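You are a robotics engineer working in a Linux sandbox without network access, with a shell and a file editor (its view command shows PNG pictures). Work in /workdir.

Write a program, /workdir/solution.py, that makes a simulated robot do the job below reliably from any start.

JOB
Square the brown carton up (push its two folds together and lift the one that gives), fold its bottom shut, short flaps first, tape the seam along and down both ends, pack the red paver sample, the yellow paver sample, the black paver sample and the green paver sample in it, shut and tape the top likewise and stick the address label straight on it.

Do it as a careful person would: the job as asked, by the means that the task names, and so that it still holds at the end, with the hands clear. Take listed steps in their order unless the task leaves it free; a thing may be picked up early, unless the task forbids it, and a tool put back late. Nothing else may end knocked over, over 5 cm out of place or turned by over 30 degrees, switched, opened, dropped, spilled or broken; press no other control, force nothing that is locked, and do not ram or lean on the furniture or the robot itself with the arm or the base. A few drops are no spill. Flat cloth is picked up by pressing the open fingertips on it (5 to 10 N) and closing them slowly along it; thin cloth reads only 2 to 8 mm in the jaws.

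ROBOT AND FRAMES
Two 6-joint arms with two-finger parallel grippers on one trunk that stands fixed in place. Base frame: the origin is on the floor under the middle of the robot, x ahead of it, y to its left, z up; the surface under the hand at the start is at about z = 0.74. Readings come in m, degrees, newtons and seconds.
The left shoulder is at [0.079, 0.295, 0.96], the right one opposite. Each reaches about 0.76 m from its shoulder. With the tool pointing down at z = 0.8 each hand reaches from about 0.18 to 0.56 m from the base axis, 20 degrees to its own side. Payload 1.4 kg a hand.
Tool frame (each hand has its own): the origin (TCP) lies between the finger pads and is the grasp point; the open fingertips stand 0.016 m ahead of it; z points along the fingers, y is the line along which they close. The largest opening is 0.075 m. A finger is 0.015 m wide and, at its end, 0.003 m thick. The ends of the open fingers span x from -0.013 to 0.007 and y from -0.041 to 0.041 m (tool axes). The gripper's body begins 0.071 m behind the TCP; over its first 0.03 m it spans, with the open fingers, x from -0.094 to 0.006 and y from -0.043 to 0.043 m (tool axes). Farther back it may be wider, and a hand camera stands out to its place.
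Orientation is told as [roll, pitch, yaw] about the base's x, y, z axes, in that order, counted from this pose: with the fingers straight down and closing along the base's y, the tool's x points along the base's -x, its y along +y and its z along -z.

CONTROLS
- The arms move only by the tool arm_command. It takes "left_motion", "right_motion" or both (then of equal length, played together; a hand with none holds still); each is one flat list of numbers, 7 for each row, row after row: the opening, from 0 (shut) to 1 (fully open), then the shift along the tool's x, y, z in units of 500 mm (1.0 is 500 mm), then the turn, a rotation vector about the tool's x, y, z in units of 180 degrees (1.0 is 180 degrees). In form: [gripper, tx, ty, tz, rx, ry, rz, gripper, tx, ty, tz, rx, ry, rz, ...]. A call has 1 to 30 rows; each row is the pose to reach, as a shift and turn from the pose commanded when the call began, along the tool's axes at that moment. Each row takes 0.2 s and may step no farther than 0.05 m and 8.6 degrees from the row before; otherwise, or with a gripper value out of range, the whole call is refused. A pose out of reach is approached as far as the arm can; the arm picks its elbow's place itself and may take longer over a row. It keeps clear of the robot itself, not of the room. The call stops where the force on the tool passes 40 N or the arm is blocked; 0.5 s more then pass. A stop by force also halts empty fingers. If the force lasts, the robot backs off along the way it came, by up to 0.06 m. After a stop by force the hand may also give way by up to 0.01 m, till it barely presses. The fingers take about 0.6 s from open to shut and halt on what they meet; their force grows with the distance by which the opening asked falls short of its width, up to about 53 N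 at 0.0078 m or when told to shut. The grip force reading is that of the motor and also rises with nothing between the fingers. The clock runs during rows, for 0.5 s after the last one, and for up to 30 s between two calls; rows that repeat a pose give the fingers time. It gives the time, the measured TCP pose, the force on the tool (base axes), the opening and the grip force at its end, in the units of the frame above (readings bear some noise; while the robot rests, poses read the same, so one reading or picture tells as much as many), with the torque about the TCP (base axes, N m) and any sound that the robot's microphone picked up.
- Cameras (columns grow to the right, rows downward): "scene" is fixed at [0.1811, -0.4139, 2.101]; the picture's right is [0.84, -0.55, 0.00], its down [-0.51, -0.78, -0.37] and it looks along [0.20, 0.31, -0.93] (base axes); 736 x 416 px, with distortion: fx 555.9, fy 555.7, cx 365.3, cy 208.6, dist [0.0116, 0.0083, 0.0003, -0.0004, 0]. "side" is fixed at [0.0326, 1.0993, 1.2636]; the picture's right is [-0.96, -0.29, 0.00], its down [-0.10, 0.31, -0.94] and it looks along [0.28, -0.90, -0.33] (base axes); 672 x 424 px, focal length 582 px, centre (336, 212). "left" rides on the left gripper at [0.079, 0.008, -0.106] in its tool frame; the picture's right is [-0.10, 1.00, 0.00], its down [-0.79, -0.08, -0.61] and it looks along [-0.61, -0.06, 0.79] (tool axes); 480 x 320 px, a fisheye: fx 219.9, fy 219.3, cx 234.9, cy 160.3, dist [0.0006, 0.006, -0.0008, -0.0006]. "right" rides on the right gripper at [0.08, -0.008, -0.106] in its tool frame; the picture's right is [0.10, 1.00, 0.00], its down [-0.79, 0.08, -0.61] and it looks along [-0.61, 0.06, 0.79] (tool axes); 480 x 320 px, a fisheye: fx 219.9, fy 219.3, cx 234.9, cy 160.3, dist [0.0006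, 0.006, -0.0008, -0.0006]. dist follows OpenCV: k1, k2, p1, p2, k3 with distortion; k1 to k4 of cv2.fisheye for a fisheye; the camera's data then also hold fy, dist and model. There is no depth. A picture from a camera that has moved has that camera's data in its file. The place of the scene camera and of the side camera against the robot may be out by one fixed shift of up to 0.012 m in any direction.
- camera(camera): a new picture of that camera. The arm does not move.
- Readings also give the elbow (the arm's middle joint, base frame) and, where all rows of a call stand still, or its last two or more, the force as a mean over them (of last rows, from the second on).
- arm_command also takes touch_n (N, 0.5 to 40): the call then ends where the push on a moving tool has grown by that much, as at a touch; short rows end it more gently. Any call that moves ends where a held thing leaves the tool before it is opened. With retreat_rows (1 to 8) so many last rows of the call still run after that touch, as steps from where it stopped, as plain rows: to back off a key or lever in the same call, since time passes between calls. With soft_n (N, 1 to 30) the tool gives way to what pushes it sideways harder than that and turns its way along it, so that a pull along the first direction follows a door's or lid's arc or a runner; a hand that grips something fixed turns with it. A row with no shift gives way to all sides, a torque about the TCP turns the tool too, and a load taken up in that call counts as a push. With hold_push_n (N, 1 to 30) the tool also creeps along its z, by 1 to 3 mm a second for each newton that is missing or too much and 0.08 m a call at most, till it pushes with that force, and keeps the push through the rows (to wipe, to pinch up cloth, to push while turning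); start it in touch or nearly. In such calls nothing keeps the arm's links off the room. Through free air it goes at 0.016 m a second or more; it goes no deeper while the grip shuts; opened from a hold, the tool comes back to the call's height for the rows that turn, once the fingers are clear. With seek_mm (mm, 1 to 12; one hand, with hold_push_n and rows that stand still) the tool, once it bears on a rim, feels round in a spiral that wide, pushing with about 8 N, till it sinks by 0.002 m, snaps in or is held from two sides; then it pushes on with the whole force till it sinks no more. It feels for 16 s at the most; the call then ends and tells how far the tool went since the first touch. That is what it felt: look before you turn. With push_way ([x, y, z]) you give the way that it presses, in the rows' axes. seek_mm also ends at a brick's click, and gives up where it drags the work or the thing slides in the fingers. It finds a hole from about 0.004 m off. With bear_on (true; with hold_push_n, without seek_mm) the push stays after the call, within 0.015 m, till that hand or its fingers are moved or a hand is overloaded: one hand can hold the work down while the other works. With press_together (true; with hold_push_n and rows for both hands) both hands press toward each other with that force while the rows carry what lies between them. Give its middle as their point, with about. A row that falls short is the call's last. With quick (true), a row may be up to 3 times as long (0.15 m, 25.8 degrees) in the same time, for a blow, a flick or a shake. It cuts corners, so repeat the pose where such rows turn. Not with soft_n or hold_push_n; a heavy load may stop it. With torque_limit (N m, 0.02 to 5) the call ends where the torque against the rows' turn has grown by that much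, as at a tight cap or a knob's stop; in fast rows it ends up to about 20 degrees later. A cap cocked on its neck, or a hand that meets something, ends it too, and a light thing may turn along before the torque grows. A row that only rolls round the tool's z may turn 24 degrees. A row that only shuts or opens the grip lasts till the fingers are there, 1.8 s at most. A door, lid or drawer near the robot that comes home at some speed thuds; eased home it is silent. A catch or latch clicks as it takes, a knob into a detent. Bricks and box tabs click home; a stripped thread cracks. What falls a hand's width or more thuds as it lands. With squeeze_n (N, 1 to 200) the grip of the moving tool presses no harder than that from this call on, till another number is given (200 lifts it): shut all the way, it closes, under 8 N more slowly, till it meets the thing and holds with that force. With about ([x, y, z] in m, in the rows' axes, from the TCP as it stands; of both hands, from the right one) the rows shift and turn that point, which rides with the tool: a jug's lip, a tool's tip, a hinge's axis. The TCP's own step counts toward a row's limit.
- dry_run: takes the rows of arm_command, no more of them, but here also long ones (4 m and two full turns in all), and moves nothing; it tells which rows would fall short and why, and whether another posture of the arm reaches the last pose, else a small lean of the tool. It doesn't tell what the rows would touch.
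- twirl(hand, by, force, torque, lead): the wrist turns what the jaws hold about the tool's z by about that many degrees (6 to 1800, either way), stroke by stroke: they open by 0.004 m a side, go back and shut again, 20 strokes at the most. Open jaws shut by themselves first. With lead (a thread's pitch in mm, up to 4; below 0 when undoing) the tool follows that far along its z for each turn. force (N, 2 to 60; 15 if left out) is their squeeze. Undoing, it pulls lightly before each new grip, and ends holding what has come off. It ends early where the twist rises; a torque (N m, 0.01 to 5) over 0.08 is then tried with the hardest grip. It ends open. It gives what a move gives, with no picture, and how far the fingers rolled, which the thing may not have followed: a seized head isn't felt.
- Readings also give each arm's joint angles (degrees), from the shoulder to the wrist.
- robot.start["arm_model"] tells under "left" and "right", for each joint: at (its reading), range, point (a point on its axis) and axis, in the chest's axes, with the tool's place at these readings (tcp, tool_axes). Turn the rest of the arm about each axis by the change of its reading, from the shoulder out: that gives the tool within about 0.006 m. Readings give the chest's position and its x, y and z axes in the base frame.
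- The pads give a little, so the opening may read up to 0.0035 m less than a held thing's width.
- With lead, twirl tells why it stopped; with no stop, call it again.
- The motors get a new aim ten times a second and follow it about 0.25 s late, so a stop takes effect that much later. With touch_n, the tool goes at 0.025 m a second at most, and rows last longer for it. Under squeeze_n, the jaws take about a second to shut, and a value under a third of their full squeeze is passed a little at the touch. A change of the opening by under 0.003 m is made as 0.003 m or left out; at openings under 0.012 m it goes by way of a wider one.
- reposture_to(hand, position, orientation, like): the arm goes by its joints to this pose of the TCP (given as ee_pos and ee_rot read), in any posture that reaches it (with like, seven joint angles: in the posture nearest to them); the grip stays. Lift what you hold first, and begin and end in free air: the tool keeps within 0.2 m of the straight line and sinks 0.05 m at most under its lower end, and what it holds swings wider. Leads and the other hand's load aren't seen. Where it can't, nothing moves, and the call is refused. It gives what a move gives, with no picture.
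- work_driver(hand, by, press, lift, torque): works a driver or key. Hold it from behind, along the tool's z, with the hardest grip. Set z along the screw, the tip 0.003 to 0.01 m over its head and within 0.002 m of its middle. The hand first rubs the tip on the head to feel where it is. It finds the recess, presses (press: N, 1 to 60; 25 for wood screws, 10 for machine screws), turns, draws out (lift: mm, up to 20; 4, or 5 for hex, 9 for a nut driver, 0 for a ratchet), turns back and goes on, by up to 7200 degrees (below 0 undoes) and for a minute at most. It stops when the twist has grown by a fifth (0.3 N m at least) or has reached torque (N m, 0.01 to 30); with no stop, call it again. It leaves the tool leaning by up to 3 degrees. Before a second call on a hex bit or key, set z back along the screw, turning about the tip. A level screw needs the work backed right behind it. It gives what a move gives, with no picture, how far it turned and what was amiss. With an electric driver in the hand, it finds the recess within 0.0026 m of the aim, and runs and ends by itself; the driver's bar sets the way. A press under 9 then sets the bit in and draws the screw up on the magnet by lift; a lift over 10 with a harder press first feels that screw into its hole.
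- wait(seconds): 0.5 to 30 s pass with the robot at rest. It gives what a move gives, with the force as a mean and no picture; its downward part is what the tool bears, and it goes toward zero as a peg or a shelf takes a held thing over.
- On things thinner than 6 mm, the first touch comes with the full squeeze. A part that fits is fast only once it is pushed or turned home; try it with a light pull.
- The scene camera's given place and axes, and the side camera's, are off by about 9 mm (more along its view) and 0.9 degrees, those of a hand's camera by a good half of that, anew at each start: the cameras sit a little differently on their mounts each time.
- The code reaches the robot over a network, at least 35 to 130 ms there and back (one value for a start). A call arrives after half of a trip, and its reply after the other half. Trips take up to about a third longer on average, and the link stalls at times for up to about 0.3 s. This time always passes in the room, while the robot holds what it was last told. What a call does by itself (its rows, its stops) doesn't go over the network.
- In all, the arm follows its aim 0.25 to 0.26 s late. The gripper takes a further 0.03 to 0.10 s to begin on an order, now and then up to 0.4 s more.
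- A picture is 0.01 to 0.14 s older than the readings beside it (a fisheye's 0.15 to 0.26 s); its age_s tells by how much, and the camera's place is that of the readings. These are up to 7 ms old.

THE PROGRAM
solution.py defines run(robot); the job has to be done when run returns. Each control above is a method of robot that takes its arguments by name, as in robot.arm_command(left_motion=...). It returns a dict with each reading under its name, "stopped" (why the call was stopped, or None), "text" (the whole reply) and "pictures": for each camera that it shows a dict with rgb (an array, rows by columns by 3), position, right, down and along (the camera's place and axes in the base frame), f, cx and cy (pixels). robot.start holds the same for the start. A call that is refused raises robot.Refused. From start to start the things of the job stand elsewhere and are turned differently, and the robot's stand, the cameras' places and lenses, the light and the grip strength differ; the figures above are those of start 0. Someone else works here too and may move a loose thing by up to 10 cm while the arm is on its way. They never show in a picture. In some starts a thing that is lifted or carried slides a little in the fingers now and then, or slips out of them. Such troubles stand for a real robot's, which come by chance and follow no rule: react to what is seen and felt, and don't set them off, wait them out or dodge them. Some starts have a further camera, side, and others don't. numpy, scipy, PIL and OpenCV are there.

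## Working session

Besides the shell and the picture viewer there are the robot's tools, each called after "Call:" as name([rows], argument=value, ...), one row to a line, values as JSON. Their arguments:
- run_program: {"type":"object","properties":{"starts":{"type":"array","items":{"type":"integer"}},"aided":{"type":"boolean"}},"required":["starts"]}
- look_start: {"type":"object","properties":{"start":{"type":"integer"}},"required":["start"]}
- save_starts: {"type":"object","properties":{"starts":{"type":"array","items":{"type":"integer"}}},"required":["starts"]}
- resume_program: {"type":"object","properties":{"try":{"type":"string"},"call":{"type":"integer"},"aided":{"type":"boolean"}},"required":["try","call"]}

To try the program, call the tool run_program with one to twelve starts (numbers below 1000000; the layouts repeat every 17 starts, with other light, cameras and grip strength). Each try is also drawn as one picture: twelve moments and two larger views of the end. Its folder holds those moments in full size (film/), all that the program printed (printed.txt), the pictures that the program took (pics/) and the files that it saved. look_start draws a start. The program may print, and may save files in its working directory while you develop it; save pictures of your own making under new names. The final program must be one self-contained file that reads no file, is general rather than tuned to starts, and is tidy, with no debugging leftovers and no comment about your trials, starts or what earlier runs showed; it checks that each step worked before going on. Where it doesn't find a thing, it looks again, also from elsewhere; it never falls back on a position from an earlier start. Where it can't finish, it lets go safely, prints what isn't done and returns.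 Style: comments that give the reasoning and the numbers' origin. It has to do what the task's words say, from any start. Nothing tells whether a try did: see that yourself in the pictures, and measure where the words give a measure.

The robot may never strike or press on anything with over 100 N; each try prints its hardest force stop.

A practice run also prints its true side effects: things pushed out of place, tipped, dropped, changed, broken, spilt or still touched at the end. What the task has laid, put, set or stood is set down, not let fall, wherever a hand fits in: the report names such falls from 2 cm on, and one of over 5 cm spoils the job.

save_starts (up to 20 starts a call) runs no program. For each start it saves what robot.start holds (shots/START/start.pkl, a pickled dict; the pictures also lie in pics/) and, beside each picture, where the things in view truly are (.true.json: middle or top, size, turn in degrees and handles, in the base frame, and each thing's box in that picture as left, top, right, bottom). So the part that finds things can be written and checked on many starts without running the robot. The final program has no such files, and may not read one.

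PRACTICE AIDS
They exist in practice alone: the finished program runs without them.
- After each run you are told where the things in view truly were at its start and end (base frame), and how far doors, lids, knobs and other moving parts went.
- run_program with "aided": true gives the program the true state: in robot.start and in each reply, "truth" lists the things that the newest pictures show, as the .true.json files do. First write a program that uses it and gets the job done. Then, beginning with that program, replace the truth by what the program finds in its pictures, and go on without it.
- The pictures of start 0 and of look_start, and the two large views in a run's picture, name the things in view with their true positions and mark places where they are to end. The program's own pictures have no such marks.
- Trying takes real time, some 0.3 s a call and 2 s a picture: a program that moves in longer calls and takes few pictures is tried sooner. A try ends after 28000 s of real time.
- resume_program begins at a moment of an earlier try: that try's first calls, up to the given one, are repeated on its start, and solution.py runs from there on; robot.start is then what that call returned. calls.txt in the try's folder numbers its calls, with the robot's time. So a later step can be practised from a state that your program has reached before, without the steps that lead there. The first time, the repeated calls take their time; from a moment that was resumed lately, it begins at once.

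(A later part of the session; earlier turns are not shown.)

View /workdir/runs/097_start163/film.png

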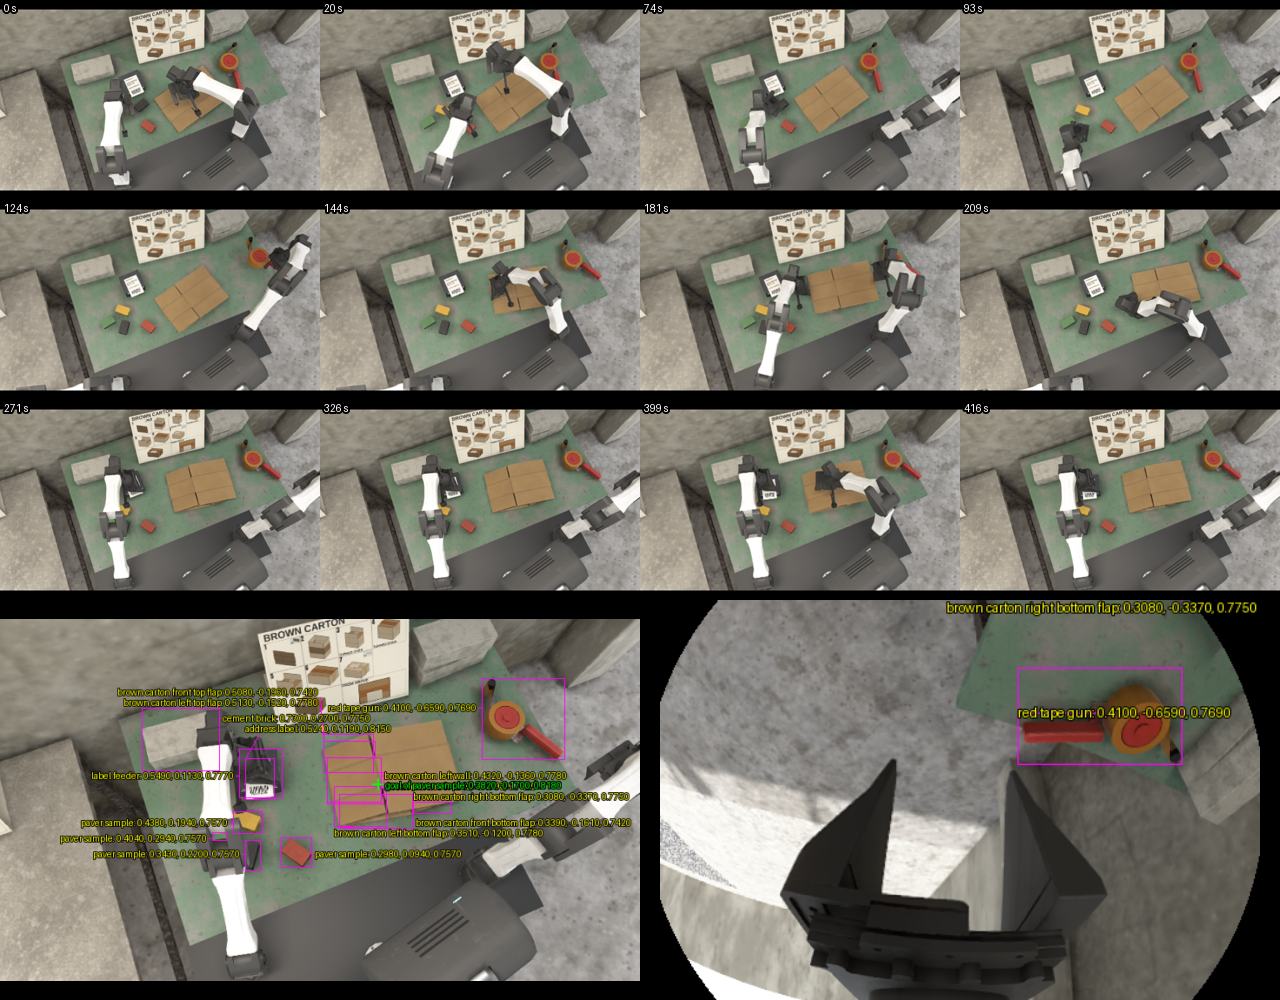

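```bash
cd /workdir/dev; sed -n 1,420p job.py
```

```text
from see import *
from heapq import heappop, heappush
from itertools import count, product

# Colour, shape and the turns at which to search for each loose thing; the label and the carton's bottom face the robot.
THINGS = {'label': ('white', LABEL, range(-64, 65, 8)), 'carton': ('card', FLAT, range(-150, 30, 5)), 'gun': ('red', GUN, range(-180, 180, 6)),
          **{name: (name, PAVER, range(0, 180, 12)) for name in PAVERS}}
# Postures from which a hand's camera looks down on the table: ahead of its shoulder, toward the middle, and outward.
LOOKOUTS = [vec(j, 0, 100, 76, 90, 0) for j in (-10, 30, -40)]

# ======== How the hands meet the things ========
#
# Card grips the front corner and the side of a fingertip (friction 0.65), but hardly its back corner. An arm is stiff along its
# fingers and soft across them. The slants below follow from that, from the joints' limits and from keeping the two arms apart.

TIP_END = brick((-0.0105, 0.0045), (-0.003, 0.003), (0.016,)) - TIP     # corners of the shut fingers' end
LAG = 0.138     # the farthest that a pushing hand may be behind its command without being called blocked


def slant(dip, azimuth=0):
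    """A grip on the gun's handle, 0.21 m from the roller, so that the backs of the fingers clear the tape roll."""
    return ROLLER @ Pose((-0.21, 0.033, -0.004), aim(azimuth, dip))


# The gun is moved with a grip from behind. For taping it has to be gripped the other way round and near its head, which the
# wrist can only do if the gun lies turned to the left. GUN_UP gives its axes when it stands on its roller.
MOVING_GRIPS = [slant(dip) for dip in (85, 75, 65, 55)]
TAPING_GRIP = ROLLER @ Pose((-0.178, 0.033, -0.004), rot(Y, -20) @ rot(Z, 180) @ DOWN)
GUN_GRIPS = MOVING_GRIPS + [TAPING_GRIP, slant(85, 180).shifted(0.02, 0, 0)]
GUN_UP = np.column_stack([-Z, X, -Y])


def heading(arm, point):
    d = point - arm.kin.base
    return np.degrees(np.arctan2(d[1], d[0]))


def above(T, share=1.0):
    """Up from a grip, and a little back along the fingers: clear of a paver's or the gun's height."""
    return T.along(0, 0, -0.045 * share).shifted(0, 0, 0.025 * share)


def at_edge(point, inward, R):
    """Shut fingertips, with the axes R, on the table and in touch with an edge."""
    end = TIP_END @ R.T
    return tip_at(point - inward * (end @ inward).max() - Z * end[:, 2].min(), R)


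def slid(P, spot, shift, radius):
    """Where a thing ends that is dragged by a spot of it, if its friction acts at that mean radius round its middle."""
    for _ in range(5):
        r = P.R @ spot
        P = P.turned(Z, np.degrees(np.cross(r, shift / 5)[2] / (radius ** 2 + r @ r)), P @ spot).shifted(shift / 5)
    return P


def sheet_pushes():
    """Straight pushes on the flat carton's edges, in its own frame: the spot, the way inward, the shift, and where the carton ends."""
    middle = Pose((0.075, 0, 0))
    spots = ([(vec(x, s * 0.124, 0), -s * Y) for s in (1, -1) for x in (-0.16, -0.09, 0, 0.09, 0.16)]
             + [(vec(s * 0.185, y, 0), -s * X) for s in (1, -1) for y in (-0.1, -0.05, 0, 0.05, 0.1)])
    for (spot, inward), turn, length in product(spots, (-40, -20, 0, 20, 40), (0.02, 0.04, 0.06, 0.08, 0.11)):
        shift = length * rot(Z, turn) @ inward
        end = slid(Pose(), spot, shift, 0.125)
        if unit(end.p) @ (inward + end.R @ inward) > 1.83:      # the middle goes the way of the force, which must be within 24 degrees of square
            yield middle @ spot, inward, shift, middle @ end @ middle.inv()


def sliding(F, G):
    """How far the flat carton has to be pushed to get from F to G; a degree moves its corners by 0.0035 m."""
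    return np.hypot(np.linalg.norm(F @ (0.075 * X) - G @ (0.075 * X)), 0.0035 * (yaw_of(F) - yaw_of(G)))


def fold_poses(F):
    """Hands at the two folds of the flat carton F, as functions of the way out from the fold, the height and the pushes inward and down.
    The left tip is a stop on the table; the right one leans over its fold, so that it can lift it by friction."""
    def left(out, up=0.001, f=0, down=0):
        return pushing(F @ tip_at((-0.114 - out, 0, up), aim(0, 52, -90)), F.R @ vec(f, 0, -down), TIP)

    def right(out, up=0.003, f=0, down=0):
        return pushing(F @ tip_at((0.265 + out, 0, up), aim(90, 72)), F.R @ vec(-f, 0, -down), TIP)
    return left, right


def vee(F, corner, f=0, out=0.0, up=0.0):
    """Open jaws astride the carton's upper right edge, which swings on a wall 0.15 m wide, the tube being opened to that corner angle."""
    R, a = rot(Y, 18) @ aim(90, 68), np.radians(corner)
    edge = vec(0.113 + 0.15 * np.cos(a) + out, 0, 0.008 + 0.15 * np.sin(a) + up)
    finger = min((R @ vec(-0.003, y, 0.015) for y in (-0.031, 0.031)), key=lambda p: p[0])
    return pushing(F @ Pose(edge - 0.06 * X - finger, R), F.R @ vec(-1.5 * (f > 0), 0, -f), TIP)


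def tipping(start, end, tilt, pitch, bend=None, lift=0.0):
    """Hand on the upper bottom flap while the tube (0.246 m long, 0.154 m high) goes over from lying at start to standing at end.
    The hand pitches ahead of the tube's tilt: the flap's crease, so bent, gives the torque that tips it."""
    a = np.radians(tilt)
    middle = start.toward(end, tilt / 90).shifted(0, 0, 0.077 * np.cos(a) + 0.123 * np.sin(a) + lift)
    flap = rot(X, -(pitch - tilt if bend is None else bend)) @ vec(0, -0.055, 0)
    return middle @ Pose(rot(X, -tilt) @ (vec(-0.035, -0.048, 0.075) + flap), rot(X, -pitch) @ rot(Z, -50) @ aim(90, 0, 90))


TIPPING = ((15, 42, 0), (30, 55, 0.005), (45, 66, 0.01), (60, 77, 0.01), (75, 88, 0.015), (90, 97, 0.025), (90, 90, 0.006))    # tilt, pitch, lift


def on_flap(side, angle, H, radius, across, R, off=0.004):
    """Hand with its tip on the outer face of a flap, radius from the hinge, and the direction in which it pushes."""
    F, out = hinge(side, angle, H), rot(Z, SIDES[side]) @ X
    return tip_at(F @ (off * out + across * np.abs(np.cross(Z, out)) + radius * Z), R), -F.R @ out


def pinch(side, angle, H, radius=0.05):
    """Jaws on a long flap near its left end."""
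    return hinge(side, angle, H) @ Pose((-0.06, 0, radius), aim(0, 50))


def fork(H, tilt, rise=0.0, out=0.0):
    """Jaws, 0.04 m open, astride the near flap. They tilt about the spot where the inner fingertip holds the left short flap down:
    well away from the slit beside that flap, where it would wedge, and close to its hinge, where it bears hard enough not to slip."""
    return Pose((0, 0.036 - WIDE, H - 0.009), rot(X, -tilt)) @ tip_at((-0.086, -0.023 - out, 0.006 + rise), aim(0, 38))


def straddle(H, y=0.0, rise=0.0):
    """A fingertip on either side of the seam, over the left short flap."""
    return tip_at((-0.07, y, H + 0.008 + rise), aim(0, 45))


def end_tips(B, y, z, out=0.0, f=0.0):
    """Shut fingertips at the two end walls of the box B; a tip touches with its corner, 0.008 m nearer than its middle."""
    return [pushing(B @ tip_at((s * (0.116 + out), y + 0.008, z), R), B.R @ vec(-s * f, 0, 0), TIP)
            for s, R in ((-1, aim(12, 47, -95)), (1, aim(135, 40, 50)))]


def in_box(B, side, y, z, tilt, dip):
    """The left hand in the open box. With its camera it is 0.2 m long, so it only fits lengthwise, with the fingers near the right end."""
    return B @ Pose((0.058, side * y, z), rot(X, side * tilt) @ aim(0, dip))


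# ======== The job ========


class Job:
    def __init__(self, robot):
        self.rig = Rig(robot)
        self.green = {}                             # the table's colour for each camera
        self.edge = self.wall = self.end = None     # x of the table's near edge and of the board behind the work; y of its left edge
        self.at = {}                                # poses of the loose things on the table
        self.held, self.came_from = {}, None        # the thing and the grip for each hand that carries one; where it lay
        self.box, self.bulk = None, None            # the opened carton's pose, and its extent in that frame
        self.H, self.corner = BOTTOM, 90            # the height of its upper hinges; its corner angle while it can shear
        self.holding_down = None                    # the hand that keeps the long flaps shut
        self.in_vain = []                           # the spots and ways of nudges that have moved nothing
        self.laid = set()                           # the parts of the strip of tape that stick
        self.flat_spot = self.spot = self.upright_spot = self.gun_spot = self.gun_home = None

    # ---- Seeing ----

    def inland(self, points):
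        """How far points lie inside the edges of the table, which is 1.2 m long."""
        x, y = points[..., 0], points[..., 1]
        return np.min([x - self.edge, self.end - y, y - self.end + 1.2], 0)

    def balls(self):
        return np.concatenate([np.c_[C[0], r] for C, r in (body_balls(a, a.q + a.bend(a.q) - a.offset) for a in self.rig.arms)])

    def look(self, *arms):
        """Pictures of the scene camera and of these hands' cameras."""
        return [prepare(self.rig.look(c), self.green[c], self.balls()) for c in ('scene', *(a.side for a in arms))]

    def views(self, arms, name):
        """Pictures from where the hands are, and then, for as long as more are wanted, from elsewhere."""
        yield self.look(*arms)
        for q in LOOKOUTS:
            for arm in self.rig.arms[name == 'gun':]:       # the gun lies on the right
                if arm not in (*self.held, self.holding_down) and ease(arm, [arm.pose_of(q)], self.blocks(), 5) > 0.7:
                    if self.rig.other(arm) not in (*self.held, self.holding_down):
                        self.park(self.rig.other(arm))
                    self.travel(arm, arm.pose_of(q))
                    yield self.look(arm)
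                    self.park(arm)
        yield self.look()

    def blot_out_shadows(self, picture):
        """The robot's stand and the gap beside the table are as dark as the black paver, so there black is made to tell nothing."""
        rays = picture.local_rays(np.indices(picture.free.shape).reshape(2, -1)[::-1].T)
        beyond = (rays @ picture.pose.R[2] > 0) | (self.inland(level_hit(picture.pose, rays)) < 0.005)
        picture.free *= 1 - beyond.reshape(picture.free.shape) * likeness(picture, 'black')

    def spot_in(self, pictures, name):
        """Note where a thing lies, if these pictures show it for sure."""
        kind, parts, turns = THINGS[name]
        double = {'black': 'label', 'red': 'gun'}.get(name)     # the feeder and the gun have the colours of two pavers
        skip = self.blocks_of(double) if double in self.at else ()
        before = self.at.get(name)
        if name == 'black':
            for picture in pictures:
                self.blot_out_shadows(picture)

        def allowed(xy):
            """On the table, and no farther from before than a push or a fall takes it."""
            paver = name in PAVERS
            on_top = (self.inland(xy) > (0.01 if paver else -0.03)) & (xy[..., 0] < self.wall + 0.05) & (xy[..., 1] > (-0.6 if paver else -0.8))
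            return on_top & (np.linalg.norm(xy - before.p[:2], axis=-1) < 0.2 + 0.2 * (name == 'gun')) if before else on_top

        def fitted(guess):
            middle = guess @ parts[0].mean(0)
            facing = sorted(pictures, key=lambda p: p.fisheye * np.linalg.norm(p.pose.inv() @ middle - 0.2 * Z))[:3]
            return fit(facing, kind, lambda: parts, guess)
        if before and not any(p.sample(p.free, (before @ np.concatenate(parts))[None]).mean() > 0.2 for p in pictures):
            return False        # hidden or out of the picture, which is no reason to take something else for it
        fits = [fitted(before)] if before else []
        if not fits or fits[0].share < 0.88 or name == 'black':
            fits.append(fitted(search(pictures, kind, parts, turns, allowed, skip)))
        found = max(fits, key=lambda f: f.area * allowed(f.pose.p[:2]))
        unmoved = before and before.gap(found.pose)[0] < 0.015      # then less will do: glare may take the colour out of one face
        sure = allowed(found.pose.p[:2]) and found.share > (0.55 if unmoved else 0.7)
        if sure:
            self.at[name] = found.pose
        return sure

    def find(self, name, *arms):
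        """Look where a loose thing lies now; true if that is about where it was thought to be."""
        before = self.at.get(name)
        for i, pictures in enumerate(self.views(arms, name)):
            if self.spot_in(pictures, name):
                return i == 0 and before is not None and (np.array(before.gap(self.at[name])) < (0.02, 12)).all()
        raise Failed('cannot find the %s' % name)

    def see_box(self, flaps, *arms, corner=None):
        """Bring the standing box's pose up to date; flaps tells the angles of those that are not shut.
        Returns how far it has moved, or, given a guess at it, its corner angle."""
        extra = [(flaps.get('far', 0), 4), (corner or 90, 8 if corner else 0.1)]

        def shape(far, angle):
            return standing(self.H, {**flaps, 'far': far} if flaps else {}, angle)
        T, (_, angle), share, _ = fit(self.look(*arms), 'card', shape, self.box, extra)
        if share < 0.85:
            raise Failed('the carton is not standing where it should')
        moved, self.box = self.box.gap(T)[0], T
        return angle if corner else moved

    # ---- Moving about ----

    def blocks_of(self, name):
        T = self.at[name]
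        if name == 'label':     # the feeder, and the label that stands out of it
            return [block(T, (-0.036, 0.088), (-0.061, 0.061), (0, 0.075)), block(T, (-0.057, 0), (-0.038, 0.038), (0.07, 0.077))]
        if name == 'gun':       # the tape roll, and the rest
            return [block(T, (-0.16, -0.05), (0.005, 0.115), (0, 0.058)), block(T, (-0.295, 0.012), (-0.012, 0.046), (0, 0.05))]
        points = THINGS[name][1][0]
        return [block(T, *np.transpose([points.min(0), points.max(0)]))]

    def blocks(self, *skip):
        """The board behind the work, and all things but these."""
        out = [block(Pose(), (self.wall, self.wall + 0.3), (-0.9, 0.6), (0, TABLE + 0.2))]
        out += [b for name in self.at if name not in skip for b in self.blocks_of(name)]
        return out + ([block(self.box, *self.bulk)] if self.box and 'box' not in skip else [])

    def box_size(self, height):
        self.bulk = ((-LONG - 0.003, LONG + 0.003), (-WIDE - 0.003, WIDE + 0.003), (0, height))

    def back_off(self, arm):
        self.rig.go(arm, arm.goal.along(0, 0, -0.025).shifted(0, 0, 0.025), v=0.1)

    def risk(self, arm, points):
        """How bad a slip of the arm's load would be at these points: from the bare table, within easy reach, it can be picked up again."""
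        gun, below = self.held[arm][0] == 'gun', points * (1, 1, 0) + TABLE * Z
        things = [(b, 2 if name in PAVERS else 6) for name in self.at for b in self.blocks_of(name)]
        things += [(block(self.box, *self.bulk), 9)] if gun and self.box else []
        over = np.max([weight * np.clip(2 - from_block(below, *b) / 0.025, 0, 1) for b, weight in things], 0)
        out = np.linalg.norm((points - arm.kin.base)[:, :2], axis=1) - (0.4 if gun else 0.52)
        return over + 25 * (np.maximum(out, 0) + np.maximum(points[:, 2] - TABLE - 0.27, 0)) + np.clip(100 * (0.06 - self.inland(points)), 0, 6)

    def travel(self, arm, T, *then, v=0.1, skip=()):
        """Take a free way to T, and then straight ones through further poses. True if the hand is stopped on these."""
        for _ in range(3):
            arm.bias = np.zeros(6)
            if not self.rig.move({arm: free_path(arm, T, self.blocks(*skip), self.rig.other(arm), self.risk)}):
                break
            self.back_off(arm)
        else:
            raise Failed('the %s hand runs into something' % arm.side)
        self.rig.resync(arm)
        if then and self.rig.go(arm, *then, v=v):
            self.back_off(arm)
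            return True
        return False

    def place_hands(self, left, right):
        L, R = self.rig.arms
        if apart(L, L.reach(left), R, R.q) < 0.02:
            self.park(R)
        self.travel(L, left)
        self.travel(R, right)

    def park(self, arm):
        if arm.goal.gap(arm.pose_of(PARK))[0] > 0.02:
            self.travel(arm, arm.pose_of(PARK))

    # ---- Taking stock ----

    def survey(self):
        """Calibrate arms and cameras, and find everything."""
        rig = self.rig
        rig.park()
        for a in rig.arms:
            rig.resync(a)
        taken = [(rig.look('scene'), 'scene', self.balls())]
        for postures in zip(SURVEY['left'], SURVEY['right']):
            rig.move({a: a.swing(a.pose_of(vec(*q))) for a, q in zip(rig.arms, postures)})
            taken += [(rig.look(a.side), a.side, self.balls()) for a in rig.arms]
        rig.park()
        shots = {c: [p for p, camera, _ in taken if camera == c] for c in ('scene', 'left', 'right')}
        if calibrate(rig, shots['scene'][0], {a: shots[a.side] for a in rig.arms}) < 3:
            raise Failed('the hand cameras cannot be matched with the scene camera')
        self.green = {c: table_green(pictures) for c, pictures in shots.items()}
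        scene, *_ = [prepare(p, self.green[camera], balls) for p, camera, balls in taken]
        self.edge, self.wall, self.end = table_limits(scene)
        for name in THINGS:     # the gun may reach out of the scene camera's picture
            if not self.spot_in([scene] + (shots['right'] if name == 'gun' else []), name):
                self.find(name)

    def choose_places(self):
        """Where the box is to stand, and where the flat carton is to lie to be opened. Only with the box near (0.41, -0.13) and turned
        by about -55 degrees can the left hand work along its seam and the right one roll the gun over it, both clear of each other."""
        fixed = self.blocks('carton', 'gun', *PAVERS)
        body = BOX_FOOT + (0, 0, 0.07, 0)

        def standing_near(x, y, yaw):
            def good(B):
                return min(gap_to(placed(B, body), fixed) / 0.06, (B.p[0] - self.edge - 0.075) / 0.025, 1) - 3 * np.linalg.norm(B.p[:2] - (x, y))
            return best([on_table(x + dx, y + dy, yaw) for dx in np.arange(-0.01, 0.021, 0.005) for dy in np.arange(-0.03, 0.011, 0.01)], good)[0]

        def handy(F):
            return self.opening_room(F, fixed) - 1.5 * sliding(F, self.at['carton']) - abs(yaw_of(F) + 85) / 200
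        self.spot, self.upright_spot = standing_near(0.405, -0.145, -55), standing_near(0.41, -0.115, -56)
        spots = [on_table(x, y, yaw) for x in np.arange(0.33, 0.5, 0.02) for y in np.arange(-0.31, -0.06, 0.02) for yaw in range(-108, -60, 8)]
        self.flat_spot = best([self.at['carton']] + spots, handy)[0]

    def opening_room(self, F, blocks):
        """How easily (1 at best) the flat carton is opened and stood up where it lies at F."""
        L, R = self.rig.arms
        leaning = outline((-0.19, 0.26), (-0.124, 0.124)) + (0, 0, 0.07, 0)      # bent over, the tube leans 0.08 m beyond its left fold
        room = min(gap_to(placed(F, leaning), blocks) / 0.02, ((F @ (0.26 * X))[0] - self.edge) / 0.08, ((F @ (-0.11 * X))[0] - self.edge) / 0.05)
        if room < 0.2:
            return room - 9
        left, right = fold_poses(F)
        lifting = [tipping(F, self.spot, *pose) for pose in ((0, 30, 0), (0, 30), (45, 66))]
        room = min(room, ease(L, [left(0.025), left(0)] + lifting, blocks), ease(R, [right(0), vee(F, 40), vee(F, 148)], blocks))
        return room if room < 0 else min(room, (self.thrust(F) - 14) / 8)       # it takes 16 to 18 N to open

    def thrust(self, F):
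        """The hardest that the right hand can push on its fold."""
        return LAG / np.linalg.norm(self.rig.right.give(fold_poses(F)[1](0)) @ F.R[:, 0])

    def edge_style(self, point, inward, shift, blocks, jammed):
        """The arm and the hand's pose for a push with the fingertips on the table, and how easy it is; jammed lists poses that have failed."""
        way = unit(shift)

        def start(azimuth, dip, roll):
            return at_edge(point, inward, aim(np.degrees(np.arctan2(way[1], way[0])) + azimuth, dip, roll))

        def easy(option):
            arm, T = option
            if T.R[:, 2] @ unit(point - arm.kin.base) < 0.2 or T.R[:, 2] @ inward < 0.6 * T.R[2, 2]:     # a finger leaning far over the edge rides up
                return -9
            if any((np.array(T.gap(E)) < (0.04, 20)).all() for E in jammed):
                return -9
            body = placed(T, hand_balls(0))
            score = min(((body[:, 2] - body[:, 3])[body[:, 3] >= 0.01].min() - TABLE - 0.008) / 0.012, (T.p[0] - 0.025 * way[0] - self.edge) / 0.02)
            poses = [T.shifted(-0.025 * way), T.shifted(shift)]
            if score > 0.3:
                score = min(score, ease(arm, poses + [E.shifted(0, 0, 0.04) for E in poses], blocks, 14, 0.012))
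            for give in (arm.give(E) for E in poses if score > 0.3):
                # Where the stiff fingers lead, the table's friction digs them in; where they stand steeply, a millimetre's error presses hard.
                stuck = np.linalg.solve(give, way)
                score = min(score, 1.1 - 2 * give[2] @ way / give[2, 2], give[2, 2] / 0.0035, 0.8 + 2 * stuck[2] / np.linalg.norm(stuck[:2]))
            return score - abs(T.R[:, 2] @ way) / 10
        poses = [start(s * azimuth, dip, roll) for s in (1, -1) for azimuth in (75, 90, 105, 120, 140)
                 for dip in (34, 42, 50, 60) for roll in (-90, 90, -45, 45)]
        return best(list(product(self.rig.arms, poses)), easy)

    def plan_pushes(self, blocks, slack=0.0, jammed=(), daring=0):
        """Best-first search for pushes that take the flat carton to where it can be opened: (arm, pose, shift, the carton's end) for each.
        Between the stand and the board there may be barely room to turn it; then the margins are cut, step by step."""
        solid, F = blocks + [PLATFORM], self.at['carton']
        gap = min(gap_to(placed(F, SHEET), solid) - 0.002, 0.012) - 0.006 * daring
        want, room = np.clip(self.opening_room(self.flat_spot, blocks) - 0.1, 0.4, 0.7) - slack, self.opening_room(F, blocks)
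        choices, order, waiting, seen, plan = list(sheet_pushes()), count(), [], set(), []
        for arm in self.rig.arms:
            arm.opening = 0

        def branch(F, pushes):
            for push in choices:
                heappush(waiting, (sliding(F @ push[3], self.flat_spot) + 0.012 * len(pushes), next(order), F, pushes, push))
        branch(F, [])
        for _ in range(1500):
            if room > want or not waiting:
                break
            *_, F, pushes, (spot, inward, shift, moved) = heappop(waiting)
            end = F @ moved
            cell = tuple(np.round(vec(*end.p[:2] / 0.015, yaw_of(end) / 4)))
            if cell in seen or (end @ (0.075 * X))[0] < self.edge + 0.07:       # its middle has to stay well on the table
                continue
            if any(gap_to(placed(G, SHEET), solid) < gap for G in (F.toward(end, 0.5), end)):
                continue
            (arm, T), score = self.edge_style(F @ spot, F.R @ inward, F.R @ shift, blocks, jammed)
            if score > 0.45 - 0.045 * daring:
                seen.add(cell)
                pushes, there = pushes + [(arm, T, F.R @ shift, end)], self.opening_room(end, blocks)
                if there > room + 0.03:
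                    plan, room = pushes, there
                branch(end, pushes)
        return plan if room > 0.2 or daring == 3 else self.plan_pushes(blocks, slack, jammed, daring + 1)

    # ---- Picking and placing ----

    def take(self, arm, name, choose):
        """Pick a thing up, after a last look from close by; choose() gives the grip in its frame, the opening and the ease. Returns the grip."""
        rig = self.rig
        if name == 'gun':       # the widths that it may have in the jaws, its mass and that mass's centre, its shape
```

```bash
cd /workdir/dev; sed -n 420,860p job.py
```

```text
        if name == 'gun':       # the widths that it may have in the jaws, its mass and that mass's centre, its shape
            widths, mass, middle, balls = (0.022,), 0.4, GUN_MIDDLE, GUN_BALLS
        else:
            widths, mass, middle, balls = (0.045, 0.035), 0.27, 0.0175 * Z, np.array([(x, 0, 0.0175, 0.03) for x in (-0.02, 0.02)])
        for _ in range(8):
            grip, arm.opening, easy = choose()
            if easy < 0.1:
                raise Upset('the %s hand has no room to take the %s' % (arm.side, name))
            self.travel(arm, above(self.at[name] @ grip))
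            if not self.find(name, arm):
                continue
            T = self.at[name] @ grip
            rig.go(arm, above(T, 0.75), v=0.1)
            rig.trim(arm)
            if arm.at.p[2] - arm.goal.p[2] < 0.012:     # else a finger stands on something
                rig.go(arm, T, v=0.08)
            if arm.at.p[2] - T.p[2] < 0.012:
                rig.trim(arm)
                rig.grip(arm, 0, rows=4)
                if min(abs(arm.width - w) for w in widths) < 0.004:
                    arm.load, arm.carried, arm.bias = (mass, grip.inv() @ middle), placed(grip.inv(), balls), np.zeros(6)
                    self.held[arm] = name, grip
                    self.came_from = self.at.pop(name)
                    rig.go(arm, T.shifted(0, 0, 0.012), above(T), v=0.1)
                    return grip
            rig.grip(arm, 1.0)
            rig.go(arm, above(T, 1.2), v=0.1)
            self.find(name, arm)
        raise Failed('cannot get hold of the %s' % name)

    def release(self, arm, opening):
        name, grip = self.held.pop(arm)
        T = arm.goal @ grip.inv()
        self.at[name] = on_table(*T.p[:2], yaw_of(T))
        arm.load, arm.carried, arm.bias = (0.0, 0 * Z), np.zeros((0, 4)), np.zeros(6)
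        self.rig.grip(arm, opening, rows=4)

    def put(self, arm, place):
        """Set the held thing down; aiming 0.002 m too deep makes up for the joints' friction."""
        name, grip = self.held[arm]
        T = place @ grip
        self.travel(arm, above(T))
        self.rig.trim(arm)
        self.rig.go(arm, T.shifted(0, 0, 0.012), T.shifted(0, 0, -0.002), v=0.06)
        self.release(arm, 0.7 if name == 'gun' else 0.85)
        self.rig.go(arm, above(T, 1.1), v=0.12)
        self.find(name, arm)

    def carrying(self, action, *args):
        """Do something that carries a thing; where that slips out of the fingers, look for it and begin anew."""
        for _ in range(5):
            try:
                return action(*args)
            except Upset:
                for arm, (name, _) in list(self.held.items()):
                    self.release(arm, 0.85)
                    self.park(arm)
                    self.find(name)
        return action(*args)

    def paver_grip(self, arm, name, dips, P=None):
        """The easiest grip across a paver (where it lies, or at P), its opening and how easy it is."""
        P, blocks, before = P or self.at[name], self.blocks(name), arm.opening

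        def easy(option):
            grip, dip, arm.opening = option
            return ease(arm, [P @ grip, above(P @ grip)], blocks, 12, 0.008) - dip / 500 + arm.opening / 2 - 0.45
        # At that height the fingertips stay 0.01 m over the table; the openings leave 0.011 and 0.006 m on either side.
        (grip, _, opening), score = best([(Pose((0, 0, 0.0255), aim(a, d)), d, o) for a in (0, 180) for d in dips for o in (0.9, 0.76)], easy)
        arm.opening = before
        return grip, opening, score

    def nudge(self, name, grip_ease):
        """Push or pull a thing that no hand can grip by 0.05 m, with shut fingertips, toward where grip_ease(pose) is higher."""
        if name == 'gun':       # by its handle, its head or its roll
            middle, radius, arms, foot = Pose(GUN_MIDDLE * (1, 1, 0)), 0.07, self.rig.arms[1:], GUN_BALLS
            spots = ([(vec(x, 0.033 + s * 0.011, 0), -s * Y) for s in (-1, 1) for x in (-0.275, -0.2)]
                     + [(vec(-0.005, -0.012, 0), Y), (vec(-0.025, 0.04, 0), -Y)]
                     + [(vec(-0.105, 0.06, 0) + 0.056 * n, -n) for n in (rot(Z, a) @ X for a in (50, 90, 130, -90))])
        else:
            middle, radius, arms, foot = Pose(), 0.0235, self.rig.arms, PAVER_FOOT
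            spots = [(vec(s * 0.0375, 0, 0), -s * X) for s in (-1, 1)] + [(vec(x, s * 0.0225, 0), -s * Y) for s in (-1, 1) for x in (-0.027, 0, 0.027)]
        P, blocks, solid = self.at[name], self.blocks(name), self.blocks(name, 'carton')
        pushes = [(spot, P.R @ rot(Z, turn) @ inward) for spot, inward in spots for turn in (-25, 0, 25)]

        def after(spot, way):
            return slid(P @ middle, spot - middle.p, 0.05 * way, radius) @ middle.inv()

        def worth(push):
            end = after(*push)
            centre, grip = end @ middle.p, end @ (2 * middle.p)
            room = min(gap_to(placed(end, foot), solid), self.inland(centre) - 0.04, 0.36 - centre[1], centre[1] + 0.68, 0.01)
            return np.clip(grip_ease(end), -1, 0.7) + 60 * room - 3 * min(np.linalg.norm(grip - a.kin.base) for a in arms)

        def poses(arm, dip, roll, swing, run_up):
            touch = P @ spot + 0.028 * Z
            T = tip_at(touch - run_up * way, aim(heading(arm, touch) + swing, dip, roll))
            return [T.shifted(0, 0, 0.035), T, T.shifted((run_up + 0.042) * way), T.shifted((run_up + 0.035) * way + 0.04 * Z)]

        def easy(style):
            path = poses(*style)
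            if name == 'gun' and between(placed(path[1], hand_balls(0)), placed(P, foot)) < 0.002:
                return 0
            return min(ease(style[0], path, blocks, 12, 0.008), 0.8) + style[1] / 200 - abs(style[3]) / 300 - 3 * style[4]
        for arm in arms:
            arm.opening = 0
        styles = list(product(arms, (28, 34, 40, 46, 55, 70), (90, -90), (0, -35, 35), (0.02, 0.035)[:1 + (name == 'gun')]))
        ranked, now = sorted(((worth(push), i) for i, push in enumerate(pushes)), reverse=True), worth((0 * Z, 0 * Z))
        for spot, way in (pushes[i] for value, i in ranked if value > now - 0.03):
            if not any(np.linalg.norm(P @ spot - p) < 0.015 and way @ w > 0.95 for p, w in self.in_vain):
                (arm, *style), score = best(styles, easy)
                if score > 0.5:
                    break
        else:
            raise Failed('no hand can reach the %s' % name)
        if not self.holding_down:
            self.park(self.rig.other(arm))
        over, start, end, away = poses(arm, *style)
        if not self.travel(arm, over, start, v=0.05):
            # A nearly stretched arm stays high by its friction, so the hand is drawn down the harder, the higher it has stayed.
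            down = np.clip(600 * (arm.at.p[2] - start.p[2]), 1, 6) * Z
            if self.rig.go(arm, pushing(start, -down, TIP), pushing(end, 4 * way - down, TIP), away, v=0.05):
                self.back_off(arm)
        self.at[name] = after(spot, way)
        self.park(arm)
        self.find(name)
        if self.at[name].gap(P)[0] < 0.008 and self.at[name].gap(P)[1] < 4:
            self.in_vain.append((P @ spot, way))
        if 'carton' in self.at:
            self.find('carton')

    def move_paver(self, name, keep_out):
        """Put a paver where it is out of the way and easy for the left hand; the right one fetches what the left cannot."""
        L, R = self.rig.arms
        dips = (46, 52, 60, 70, 80, 90)
        for _ in range(4):
            arm = best([L, R], lambda a: self.paver_grip(a, name, dips)[2] + 0.3 * (a is L))[0]
            if self.paver_grip(arm, name, dips)[2] > 0.2:
                break
            self.nudge(name, lambda P: max(self.paver_grip(a, name, (46, 60, 80), P)[2] for a in (L, R)))
        self.park(self.rig.other(arm))
        scene = self.look()[0]
        taken = scene.free * (1 - likeness(scene, 'table')) * (1 - likeness(scene, THINGS[name][0]))      # by anything, known or not
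        others = self.blocks(name)
        grip = self.take(arm, name, lambda: self.paver_grip(arm, name, dips))

        def fits(P):
            balls = placed(P, PAVER_FOOT)
            room = min(gap_to(balls, others) / 0.035, self.inland(balls).min() / (0.035 if name == 'black' else 0.02), 1)
            if room < 0.3:
                return room - 9
            bare = 1 - 4 * scene.sample(taken, placed(P, PAVER_FOOT * (1.5, 2, 0, 1))[None, :, :3]).mean() - max(P.p[1] - 0.32, 0) * 20
            aside = min(between(balls, keep_out) / 0.02, 1)
            now = ease(arm, [P @ grip, above(P @ grip, 1.1)], others, 12, 0.008)
            later = max(ease(L, [P @ Pose(grip.p, aim(azimuth, 55))], others, 12, 0.008) for azimuth in (0, 180))
            return min(room, bare, now, later) + 0.5 * aside - np.linalg.norm(P.p[:2] - (0.4, 0.25))
        carried, opening, arm.carried, arm.opening = arm.carried, arm.opening, np.zeros((0, 4)), 0.85     # it is the open hand that needs room
        turn = yaw_of(Pose(R=grip.R @ DOWN))
        places = [on_table(x, y, yaw - turn) for x in np.arange(0.24, 0.61, 0.02) for y in np.arange(0.0, 0.39, 0.02) for yaw in (-35, 0, 35)]
        place = best(places, fits)[0]
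        arm.carried, arm.opening = carried, opening
        self.put(arm, place)
        if arm is R:
            self.park(R)

    def make_room(self):
        """Clear the pavers off the carton's way, and lay the gun aside, turned as the grip for taping needs it."""
        L, R = self.rig.arms
        self.choose_places()
        pushes = self.plan_pushes(self.blocks('carton', 'gun', *PAVERS))
        way = through(self.at['carton'], [push[3] for push in pushes] + [self.flat_spot])
        # To be kept free: the sheet's way, the hands that push it, the left hand's place at the fold, and the box with its drift.
        keep_out = np.concatenate(
            [placed(F, SHEET + (0, 0, 0, 0.015)) for F in way]
            + [placed(T.shifted(d), hand_balls(0) + (0, 0, 0, 0.012)) for _, T, shift, _ in pushes for d in (-0.025 * unit(shift), shift)]
            + [placed(self.flat_spot, np.array([(-0.17, y, 0, 0.04) for y in (-0.07, 0, 0.07)]))]
            + [placed(B, BOX_FOOT + (0, 0, 0, 0.04)) for B in (self.spot, self.upright_spot)])
        for _ in range(7):
            behind = [n for n in PAVERS if self.at[n].p[1] < 0.06]      # there the box would bar the left hand's way
            name, depth = best(PAVERS, lambda n: -gap_to(keep_out, self.blocks_of(n)) + 0.3 * (n in behind))
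            if depth < 0:
                break
            self.carrying(self.move_paver, name, keep_out)
        self.park(L)
        keep_out = np.concatenate([keep_out, placed(self.flat_spot, np.array([(0.3, 0, 0, 0.04)]))])      # the right hand's place at its fold
        board = self.blocks(*self.at)

        def handy(G):
            balls = placed(G, GUN_BALLS)
            room = min(between(balls, keep_out), gap_to(balls, board), self.inland(G @ GUN_MIDDLE) - 0.055, balls[:, 1].min() + 0.76, 0.03) / 0.03
            if room < 0:
                return room - 9
            beyond = G.shifted(0.02 * unit(G.p - R.kin.base))       # it may come to lie that much farther out
            taping, moving = self.gun_grip(G, beyond, grips=[TAPING_GRIP])[2], self.gun_grip(G, self.at['gun'], grips=MOVING_GRIPS)[2]
            return min(room, taping, moving + 0.4) - abs(G.p[1] + 0.45) / 10
        handles = [on_table(x, y, yaw) for x in np.arange(0.23, 0.48, 0.03) for y in np.arange(-0.68, -0.5, 0.025) for yaw in (10, 25, 40, 55)]
        self.gun_spot = best([G.along(-TAPING_GRIP.p * (1, 1, 0)) for G in handles], handy)[0]
        self.carrying(self.move_gun, self.gun_spot)

    def gun_grip(self, *places, grips=GUN_GRIPS):
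        """The steepest grip that the right hand manages at all these places of the gun, its opening, and how easy it is."""
        R, blocks = self.rig.right, self.blocks('gun')

        def easy(grip):
            return ease(R, [T for G in places for T in (G @ grip, above(G @ grip, 1.1))], blocks, 12, 0.008) - (1 + grip.R[2, 2]) / 10
        before, R.opening = R.opening, 0.7
        grip, score = best(grips, easy)
        R.opening = before
        return grip, 0.7, score

    def move_gun(self, place):
        """Lay the gun there; where it has fallen awkwardly, by way of its spot, at which both kinds of grip are possible."""
        for _ in range(6):
            if self.gun_grip(self.at['gun'], place)[2] > 0.15:
                break
            if self.gun_grip(self.at['gun'], self.gun_spot)[2] > 0.15:
                self.move_gun(self.gun_spot)
            else:
                self.nudge('gun', lambda G: self.gun_grip(G)[2])
        self.take(self.rig.right, 'gun', lambda: self.gun_grip(self.at['gun'], place))
        self.gun_home = self.gun_home or self.came_from
        self.put(self.rig.right, place)

    def stow_gun(self):
        if self.held:
            self.put(self.rig.right, self.gun_spot)
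        elif (np.array(self.at['gun'].gap(self.gun_spot)) > (0.06, 15)).any():
            self.move_gun(self.gun_spot)

    # ---- Squaring ----

    def slide_carton(self):
        """Push the flat carton, with one fingertip at a time, to where it can be opened; each push is planned on a new picture."""
        jammed = []
        for attempt in range(14):
            self.find('carton')
            pushes = self.plan_pushes(self.blocks('carton'), 0.025 * attempt, jammed)
            if not pushes:
                break
            arm, T, shift, end = pushes[0]
            way = unit(shift)
            self.park(self.rig.other(arm))
            # The carton's edges are as little as 0.003 m high, so the fingertips stay pressed on the table, whose friction they have to overcome.
            if self.travel(arm, T.shifted(0.04 * Z - 0.025 * way), T.shifted(0.006 * Z - 0.025 * way), pushing(T.shifted(-0.022 * way), -3 * Z, TIP),
                           *[pushing(E, 3 * way - 3 * Z, TIP) for E in (T.shifted(-0.005 * way), T.shifted(shift))],
                           T.shifted(shift + 0.003 * Z), T.shifted(shift + 0.04 * Z - 0.01 * way), v=0.06):
                jammed.append(T)
            else:
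                self.at['carton'] = end
        if self.opening_room(self.at['carton'], self.blocks('carton')) < 0.1:
            raise Failed('cannot push the flat carton to where it can be opened')

    def see_tube(self, F, corner, *arms):
        """Pose and corner angle of the lying carton, whether it is open as thought, half open, or has fallen flat."""
        pictures = self.look(*arms)
        flat = search(pictures, 'card', FLAT, yaw_of(F) + np.arange(-25, 26, 5), lambda xy: np.linalg.norm(xy - F.p[:2], axis=-1) < 0.2)
        fits = [fit(pictures, 'card', lying, T, [(angle, 15)]) for T, angle in ((F, corner), (F, 32), (flat, 2))]
        found = max(fits, key=lambda f: f.area)
        if found.share < 0.8:
            raise Failed('the carton is not lying where it should')
        return found.pose, found.values[0]

    def pop(self, more):
        """Push the flat carton's folds together and lift the right one, which is the one that gives. Returns its pose and corner angle."""
        rig, (L, R) = self.rig, self.rig.arms
        for _ in range(4):
            self.slide_carton()
            left, right = fold_poses(self.at['carton'])
            self.place_hands(left(0.02, 0.06), right(0.02, 0.06))
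            if self.find('carton', L, R):
                break
        F = self.at['carton']
        left, right = fold_poses(F)

        def arc(corner, f=0):
            a = np.radians(corner)
            return right(-0.15 * (1 - np.cos(a)), 0.15 * np.sin(a) - 0.002, f)
        force = min(self.thrust(F), 22) + more
        # The left tip has to meet the lower layer, so it is pressed on the table, and it pushes less than the right one, lest it ride up.
        rig.both((left(0.02, 0.004), right(0.02, 0.006)), (left(0.012, down=4), right(0.012, down=2)), (left(0, f=2, down=6), right(0, down=2)),
                 (left(0, f=3, down=10), right(0, f=4, down=2)), v=0.05)
        # The sheet slides and shortens by some 0.03 m, which costs 4.5 N. The push eases off in the same call, before the arm counts as blocked.
        hard = [(left(0, f=0.85 * force, down=13), right(0, up, force)) for up in (0.018, 0.03)]
        hard += [(left(0, f=0.9 * force, down=14), right(0, 0.034, force + 4.5))] * 5
        easing = [(left(0, f=0.8 * f, down=4 + 0.4 * f), arc(a, f)) for a, f in ((15, 15), (20, 9), (30, 5), (50, 3), (70, 2), (90, 2))]
        if not rig.both((left(0, f=6, down=11), right(0, 0.018, 8)), *hard, *easing[:3], v=0.04, rest=0):
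            rig.both(*easing[3:], v=0.05)
            rig.go(R, arc(70), arc(50), arc(35), v=0.1)     # it springs back to about 32 degrees
        rig.go(R, R.goal.shifted(F.R @ vec(0.03, 0, 0.03)), R.goal.shifted(F.R @ vec(0.03, 0, 0.08)), v=0.1)
        return self.see_tube(F, 32, R)

    def bend_over(self, F, corner):
        """Bend the tube well past square: a crease keeps about half of its deepest bend. Returns its pose and corner angle."""
        rig, (L, R) = self.rig, self.rig.arms
        left, a = fold_poses(F)[0], np.radians(corner)
        self.box, self.bulk = F, ((-0.115, 0.115 + 0.15 * np.cos(a)), (-0.124, 0.124), (0, 0.005 + 0.15 * np.sin(a)))
        self.at.pop('carton', None)
        L.opening, R.opening = 0, 0.8
        if L.goal.gap(left(0))[0] > 0.02:
            self.travel(L, left(0.035, 0.03), left(0.015, 0.004), left(0, f=2, down=4))
        self.travel(R, vee(F, corner, 0, 0.02, 0.05))
        rig.go(R, vee(F, corner, 0, 0.02, 0.004), *[vee(F, a, up=0.002) for a in np.linspace(corner, 88, 6)], vee(F, 93, 6), vee(F, 99, 10), v=0.08)
        # Past square, the right hand's weight holds the tube on the table, and the left hand has to make way.
        rig.go(L, left(0.004, 0.003), left(0.04, 0.006), left(0.156, 0.17))
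        rig.go(R, vee(F, 104, 7), *[vee(F, a, 3) for a in np.linspace(110, 148, 5)], v=0.07)
        rig.go(R, *[vee(F, a, 1) for a in (135, 120, 105)], vee(F, 92, up=0.003), vee(F, 88, 0, 0.02, 0.05), v=0.08)
        self.bulk = ((-0.115, 0.17), (-0.124, 0.124), (0, 0.155))
        self.park(R)
        return self.see_tube(F, 80, L)

    def square_up(self):
        L, F, corner = self.rig.left, self.at['carton'], 0
        for attempt in range(7):
            if corner < 15:
                self.box, self.at['carton'] = None, F
                F, corner = self.pop(min(attempt, 3))
            if corner < 15:
                self.rig.go(L, L.goal.along(0, 0, -0.025), L.goal.along(0, 0, -0.025).shifted(0, 0, 0.04), v=0.1)
                continue
            F, corner = self.bend_over(F, corner)
            if corner > 62:     # the first short flap squares it from there
                self.box, self.corner = F, corner
                return
        raise Failed('the carton does not stay open')

    def stand_up(self):
        """Take the upper bottom flap and tip the tube over onto its top flaps, so that the bottom is up."""
        rig, L = self.rig, self.rig.left
        for _ in range(3):
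            skew = np.cos(np.radians(self.corner))
            start = self.box.along(0.075 * skew, 0, 0)
            # The near wall stays put when the short flap squares the tube, so that is what goes to the spot. Folding then draws it 0.045 m left.
            end = self.spot.along(0.045 - WIDE * skew, -0.008, 0)
            T = tipping(start, end, 0, 30, 0, 0.008)
            L.opening = 0.8
            self.travel(L, T.along(0, 0, -0.06), T)
            L.opening = 0.3
            rig.go(L, tipping(start, end, 0, 30, 18), v=0.05)
            L.opening = 0
            rig.go(L, tipping(start, end, 0, 30), v=0.03)
            if L.width > 0.0015:        # card reads 0.0026 m
                break
            rig.grip(L, 0.8)
            rig.go(L, T.along(0, 0, -0.08))
            self.box, self.corner = self.see_tube(self.box, self.corner, L)
        else:
            raise Failed('cannot get hold of the bottom flap')
        rig.go(L, *[tipping(start, end, tilt, pitch, lift=lift) for tilt, pitch, lift in TIPPING], v=0.1)
        rig.grip(L, 0.4)
        rig.go(L, L.goal.along(0, 0, -0.03).shifted(0, 0, 0.05))
        self.box, self.corner = end.along(WIDE * (skew - 0.3), 0, 0), 72        # standing, it springs back to about that
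        self.box_size(BOTTOM + FLAP)

    # ---- Shutting ----
    #
    # A flap takes 5 N at 0.055 m from its hinge to break its crease (at about 20 degrees), then 3 to 4 N, and it springs half way back.
    # That is more than holds the light box on the table, so one hand always braces it. The long flaps jam on the corners of the short
    # ones unless both of those are right down.

    def on_box(self, T, force=0 * Z, point=TIP):
        """A hand's pose and push, given in the box's frame."""
        return pushing(self.box @ T, self.box.R @ np.asarray(force, float), point)

    def at_flap(self, side, angle, radius, across, R, f=0, off=0.004):
        T, inward = on_flap(side, angle, self.H, radius, across, R, off)
        return self.on_box(T, f * inward)

    def over_right_wall(self, angle=103, radius=0.042, f=6, off=0.004):
        """One finger of the right hand on the right flap, the other outside the wall, where it can brace the box."""
        T, inward = on_flap('right', angle, self.H, radius, 0.033, aim(120, 56, 22), off)
        return self.on_box(T.along(0, -0.0375 * self.rig.right.opening, 0), f * inward)

    def off_by(self, arm, T):
        """How far the hand stands from the pose T on the box, in the box's axes."""
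        return self.box.inv() @ arm.at.p - T.p

    def pinch_flap(self, side, look):
        """The left hand takes a standing long flap near its left end; look() brings the box's pose up to date."""
        rig, L = self.rig, self.rig.left
        for _ in range(3):
            look()
            L.opening = 0.7
            self.travel(L, self.on_box(pinch(side, 0, self.H, 0.11)), self.on_box(pinch(side, 0, self.H)), skip=('box',))
            if side == 'far':       # swung about its hinge from too low a grip, the flap would draw the box along
                rig.trim(L, tol=0.003)
            rig.grip(L, 0)
            if L.width > 0.0015:
                return
            rig.grip(L, 0.7)
            rig.go(L, self.on_box(pinch(side, 0, self.H, 0.12)))
        raise Failed('the left hand misses the %s flap' % side)

    def fold_right_flap(self):
        """The left hand holds the near flap. The right flap, going in between the long ones, squares the tube."""
        rig, (L, R), H, F, hold = self.rig, self.rig.arms, self.H, self.at_flap, self.over_right_wall

        def look():
            """From here on, the box's pose is the one that it has when squared about its near wall."""
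            corner = np.radians(self.see_box({**ALL_UP, 'far': -5 * (H == BOTTOM)}, L, corner=self.corner if H == BOTTOM else 88))
            self.box = self.box.along(-WIDE * np.cos(corner), WIDE * (1 - np.sin(corner)), 0)
        L.opening = 0.7
        self.travel(L, self.on_box(pinch('near', 0, H, 0.12)))
        self.pinch_flap('near', look)
        # Pushed close to the near wall, the flap bends before the tube shears too far.
        push, R.opening = aim(120, 60, 25), 0
        for more in (0, 1, 2):
            y = -0.05 + 0.009 * more      # the skewed flap shoves the tip toward the near flap's edge, where it may catch
            self.travel(R, F('right', 0, 0.058, y, push, off=0.04), F('right', 0, 0.058, y, push, off=0.022), v=0.06)
            rig.trim(R)
            rig.go(R, *[F('right', a, 0.057, y, push, f) for a, f in ((0, 0), (10, 2.5), (20, 5 + more), (35, 4.5 + more))], v=0.04)
            if R.miss < 0.02:
                rig.go(R, F('right', 55, 0.052, -0.04, push, 3.5 + more), F('right', 72, 0.052, -0.036, push, 3.5 + more), v=0.05)
            bent = R.miss < 0.02
            rig.go(R, F('right', 45, 0.055, -0.04, push), F('right', 20 * bent, 0.06, -0.04, push, off=0.018), v=0.1)
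            if bent:
                break
        else:
            raise Failed('the right short flap does not bend')
        R.opening = 0.95
        rig.go(R, hold(20, 0.06, 0, 0.02), hold(30, 0.054, 0, 0.012), v=0.1)
        self.press_right_flap(40)
        rig.grip(L, 0.3)
        rig.go(L, self.on_box(pinch('near', 0, H, 0.11)), v=0.12)

    def press_right_flap(self, start):
        """Press the creased right flap down from that angle, and close the outer finger up to the wall."""
        rig, R, hold = self.rig, self.rig.right, self.over_right_wall
        for more in (0, 1, 2):
            rig.go(R, hold(start, 0.05, 1), hold(60, 0.048, 3 + more), hold(80, 0.045, 4 + more), hold(), v=0.06)
            if R.at.p[2] - R.goal.p[2] < 0.008:
                break
            rig.go(R, hold(60, 0.05, 0), v=0.06)
        else:
            raise Failed('the right short flap jams')
        R.opening = 0.62
        rig.go(R, hold(f=5.5))

    def fold_left_flap(self):
        """Crease the left flap against the right hand's brace, in line with it lest the box turn."""
        rig, (L, R), F = self.rig, self.rig.arms, self.at_flap
        push, held, L.opening = aim(-14, 54, 80), R.goal, 0
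```

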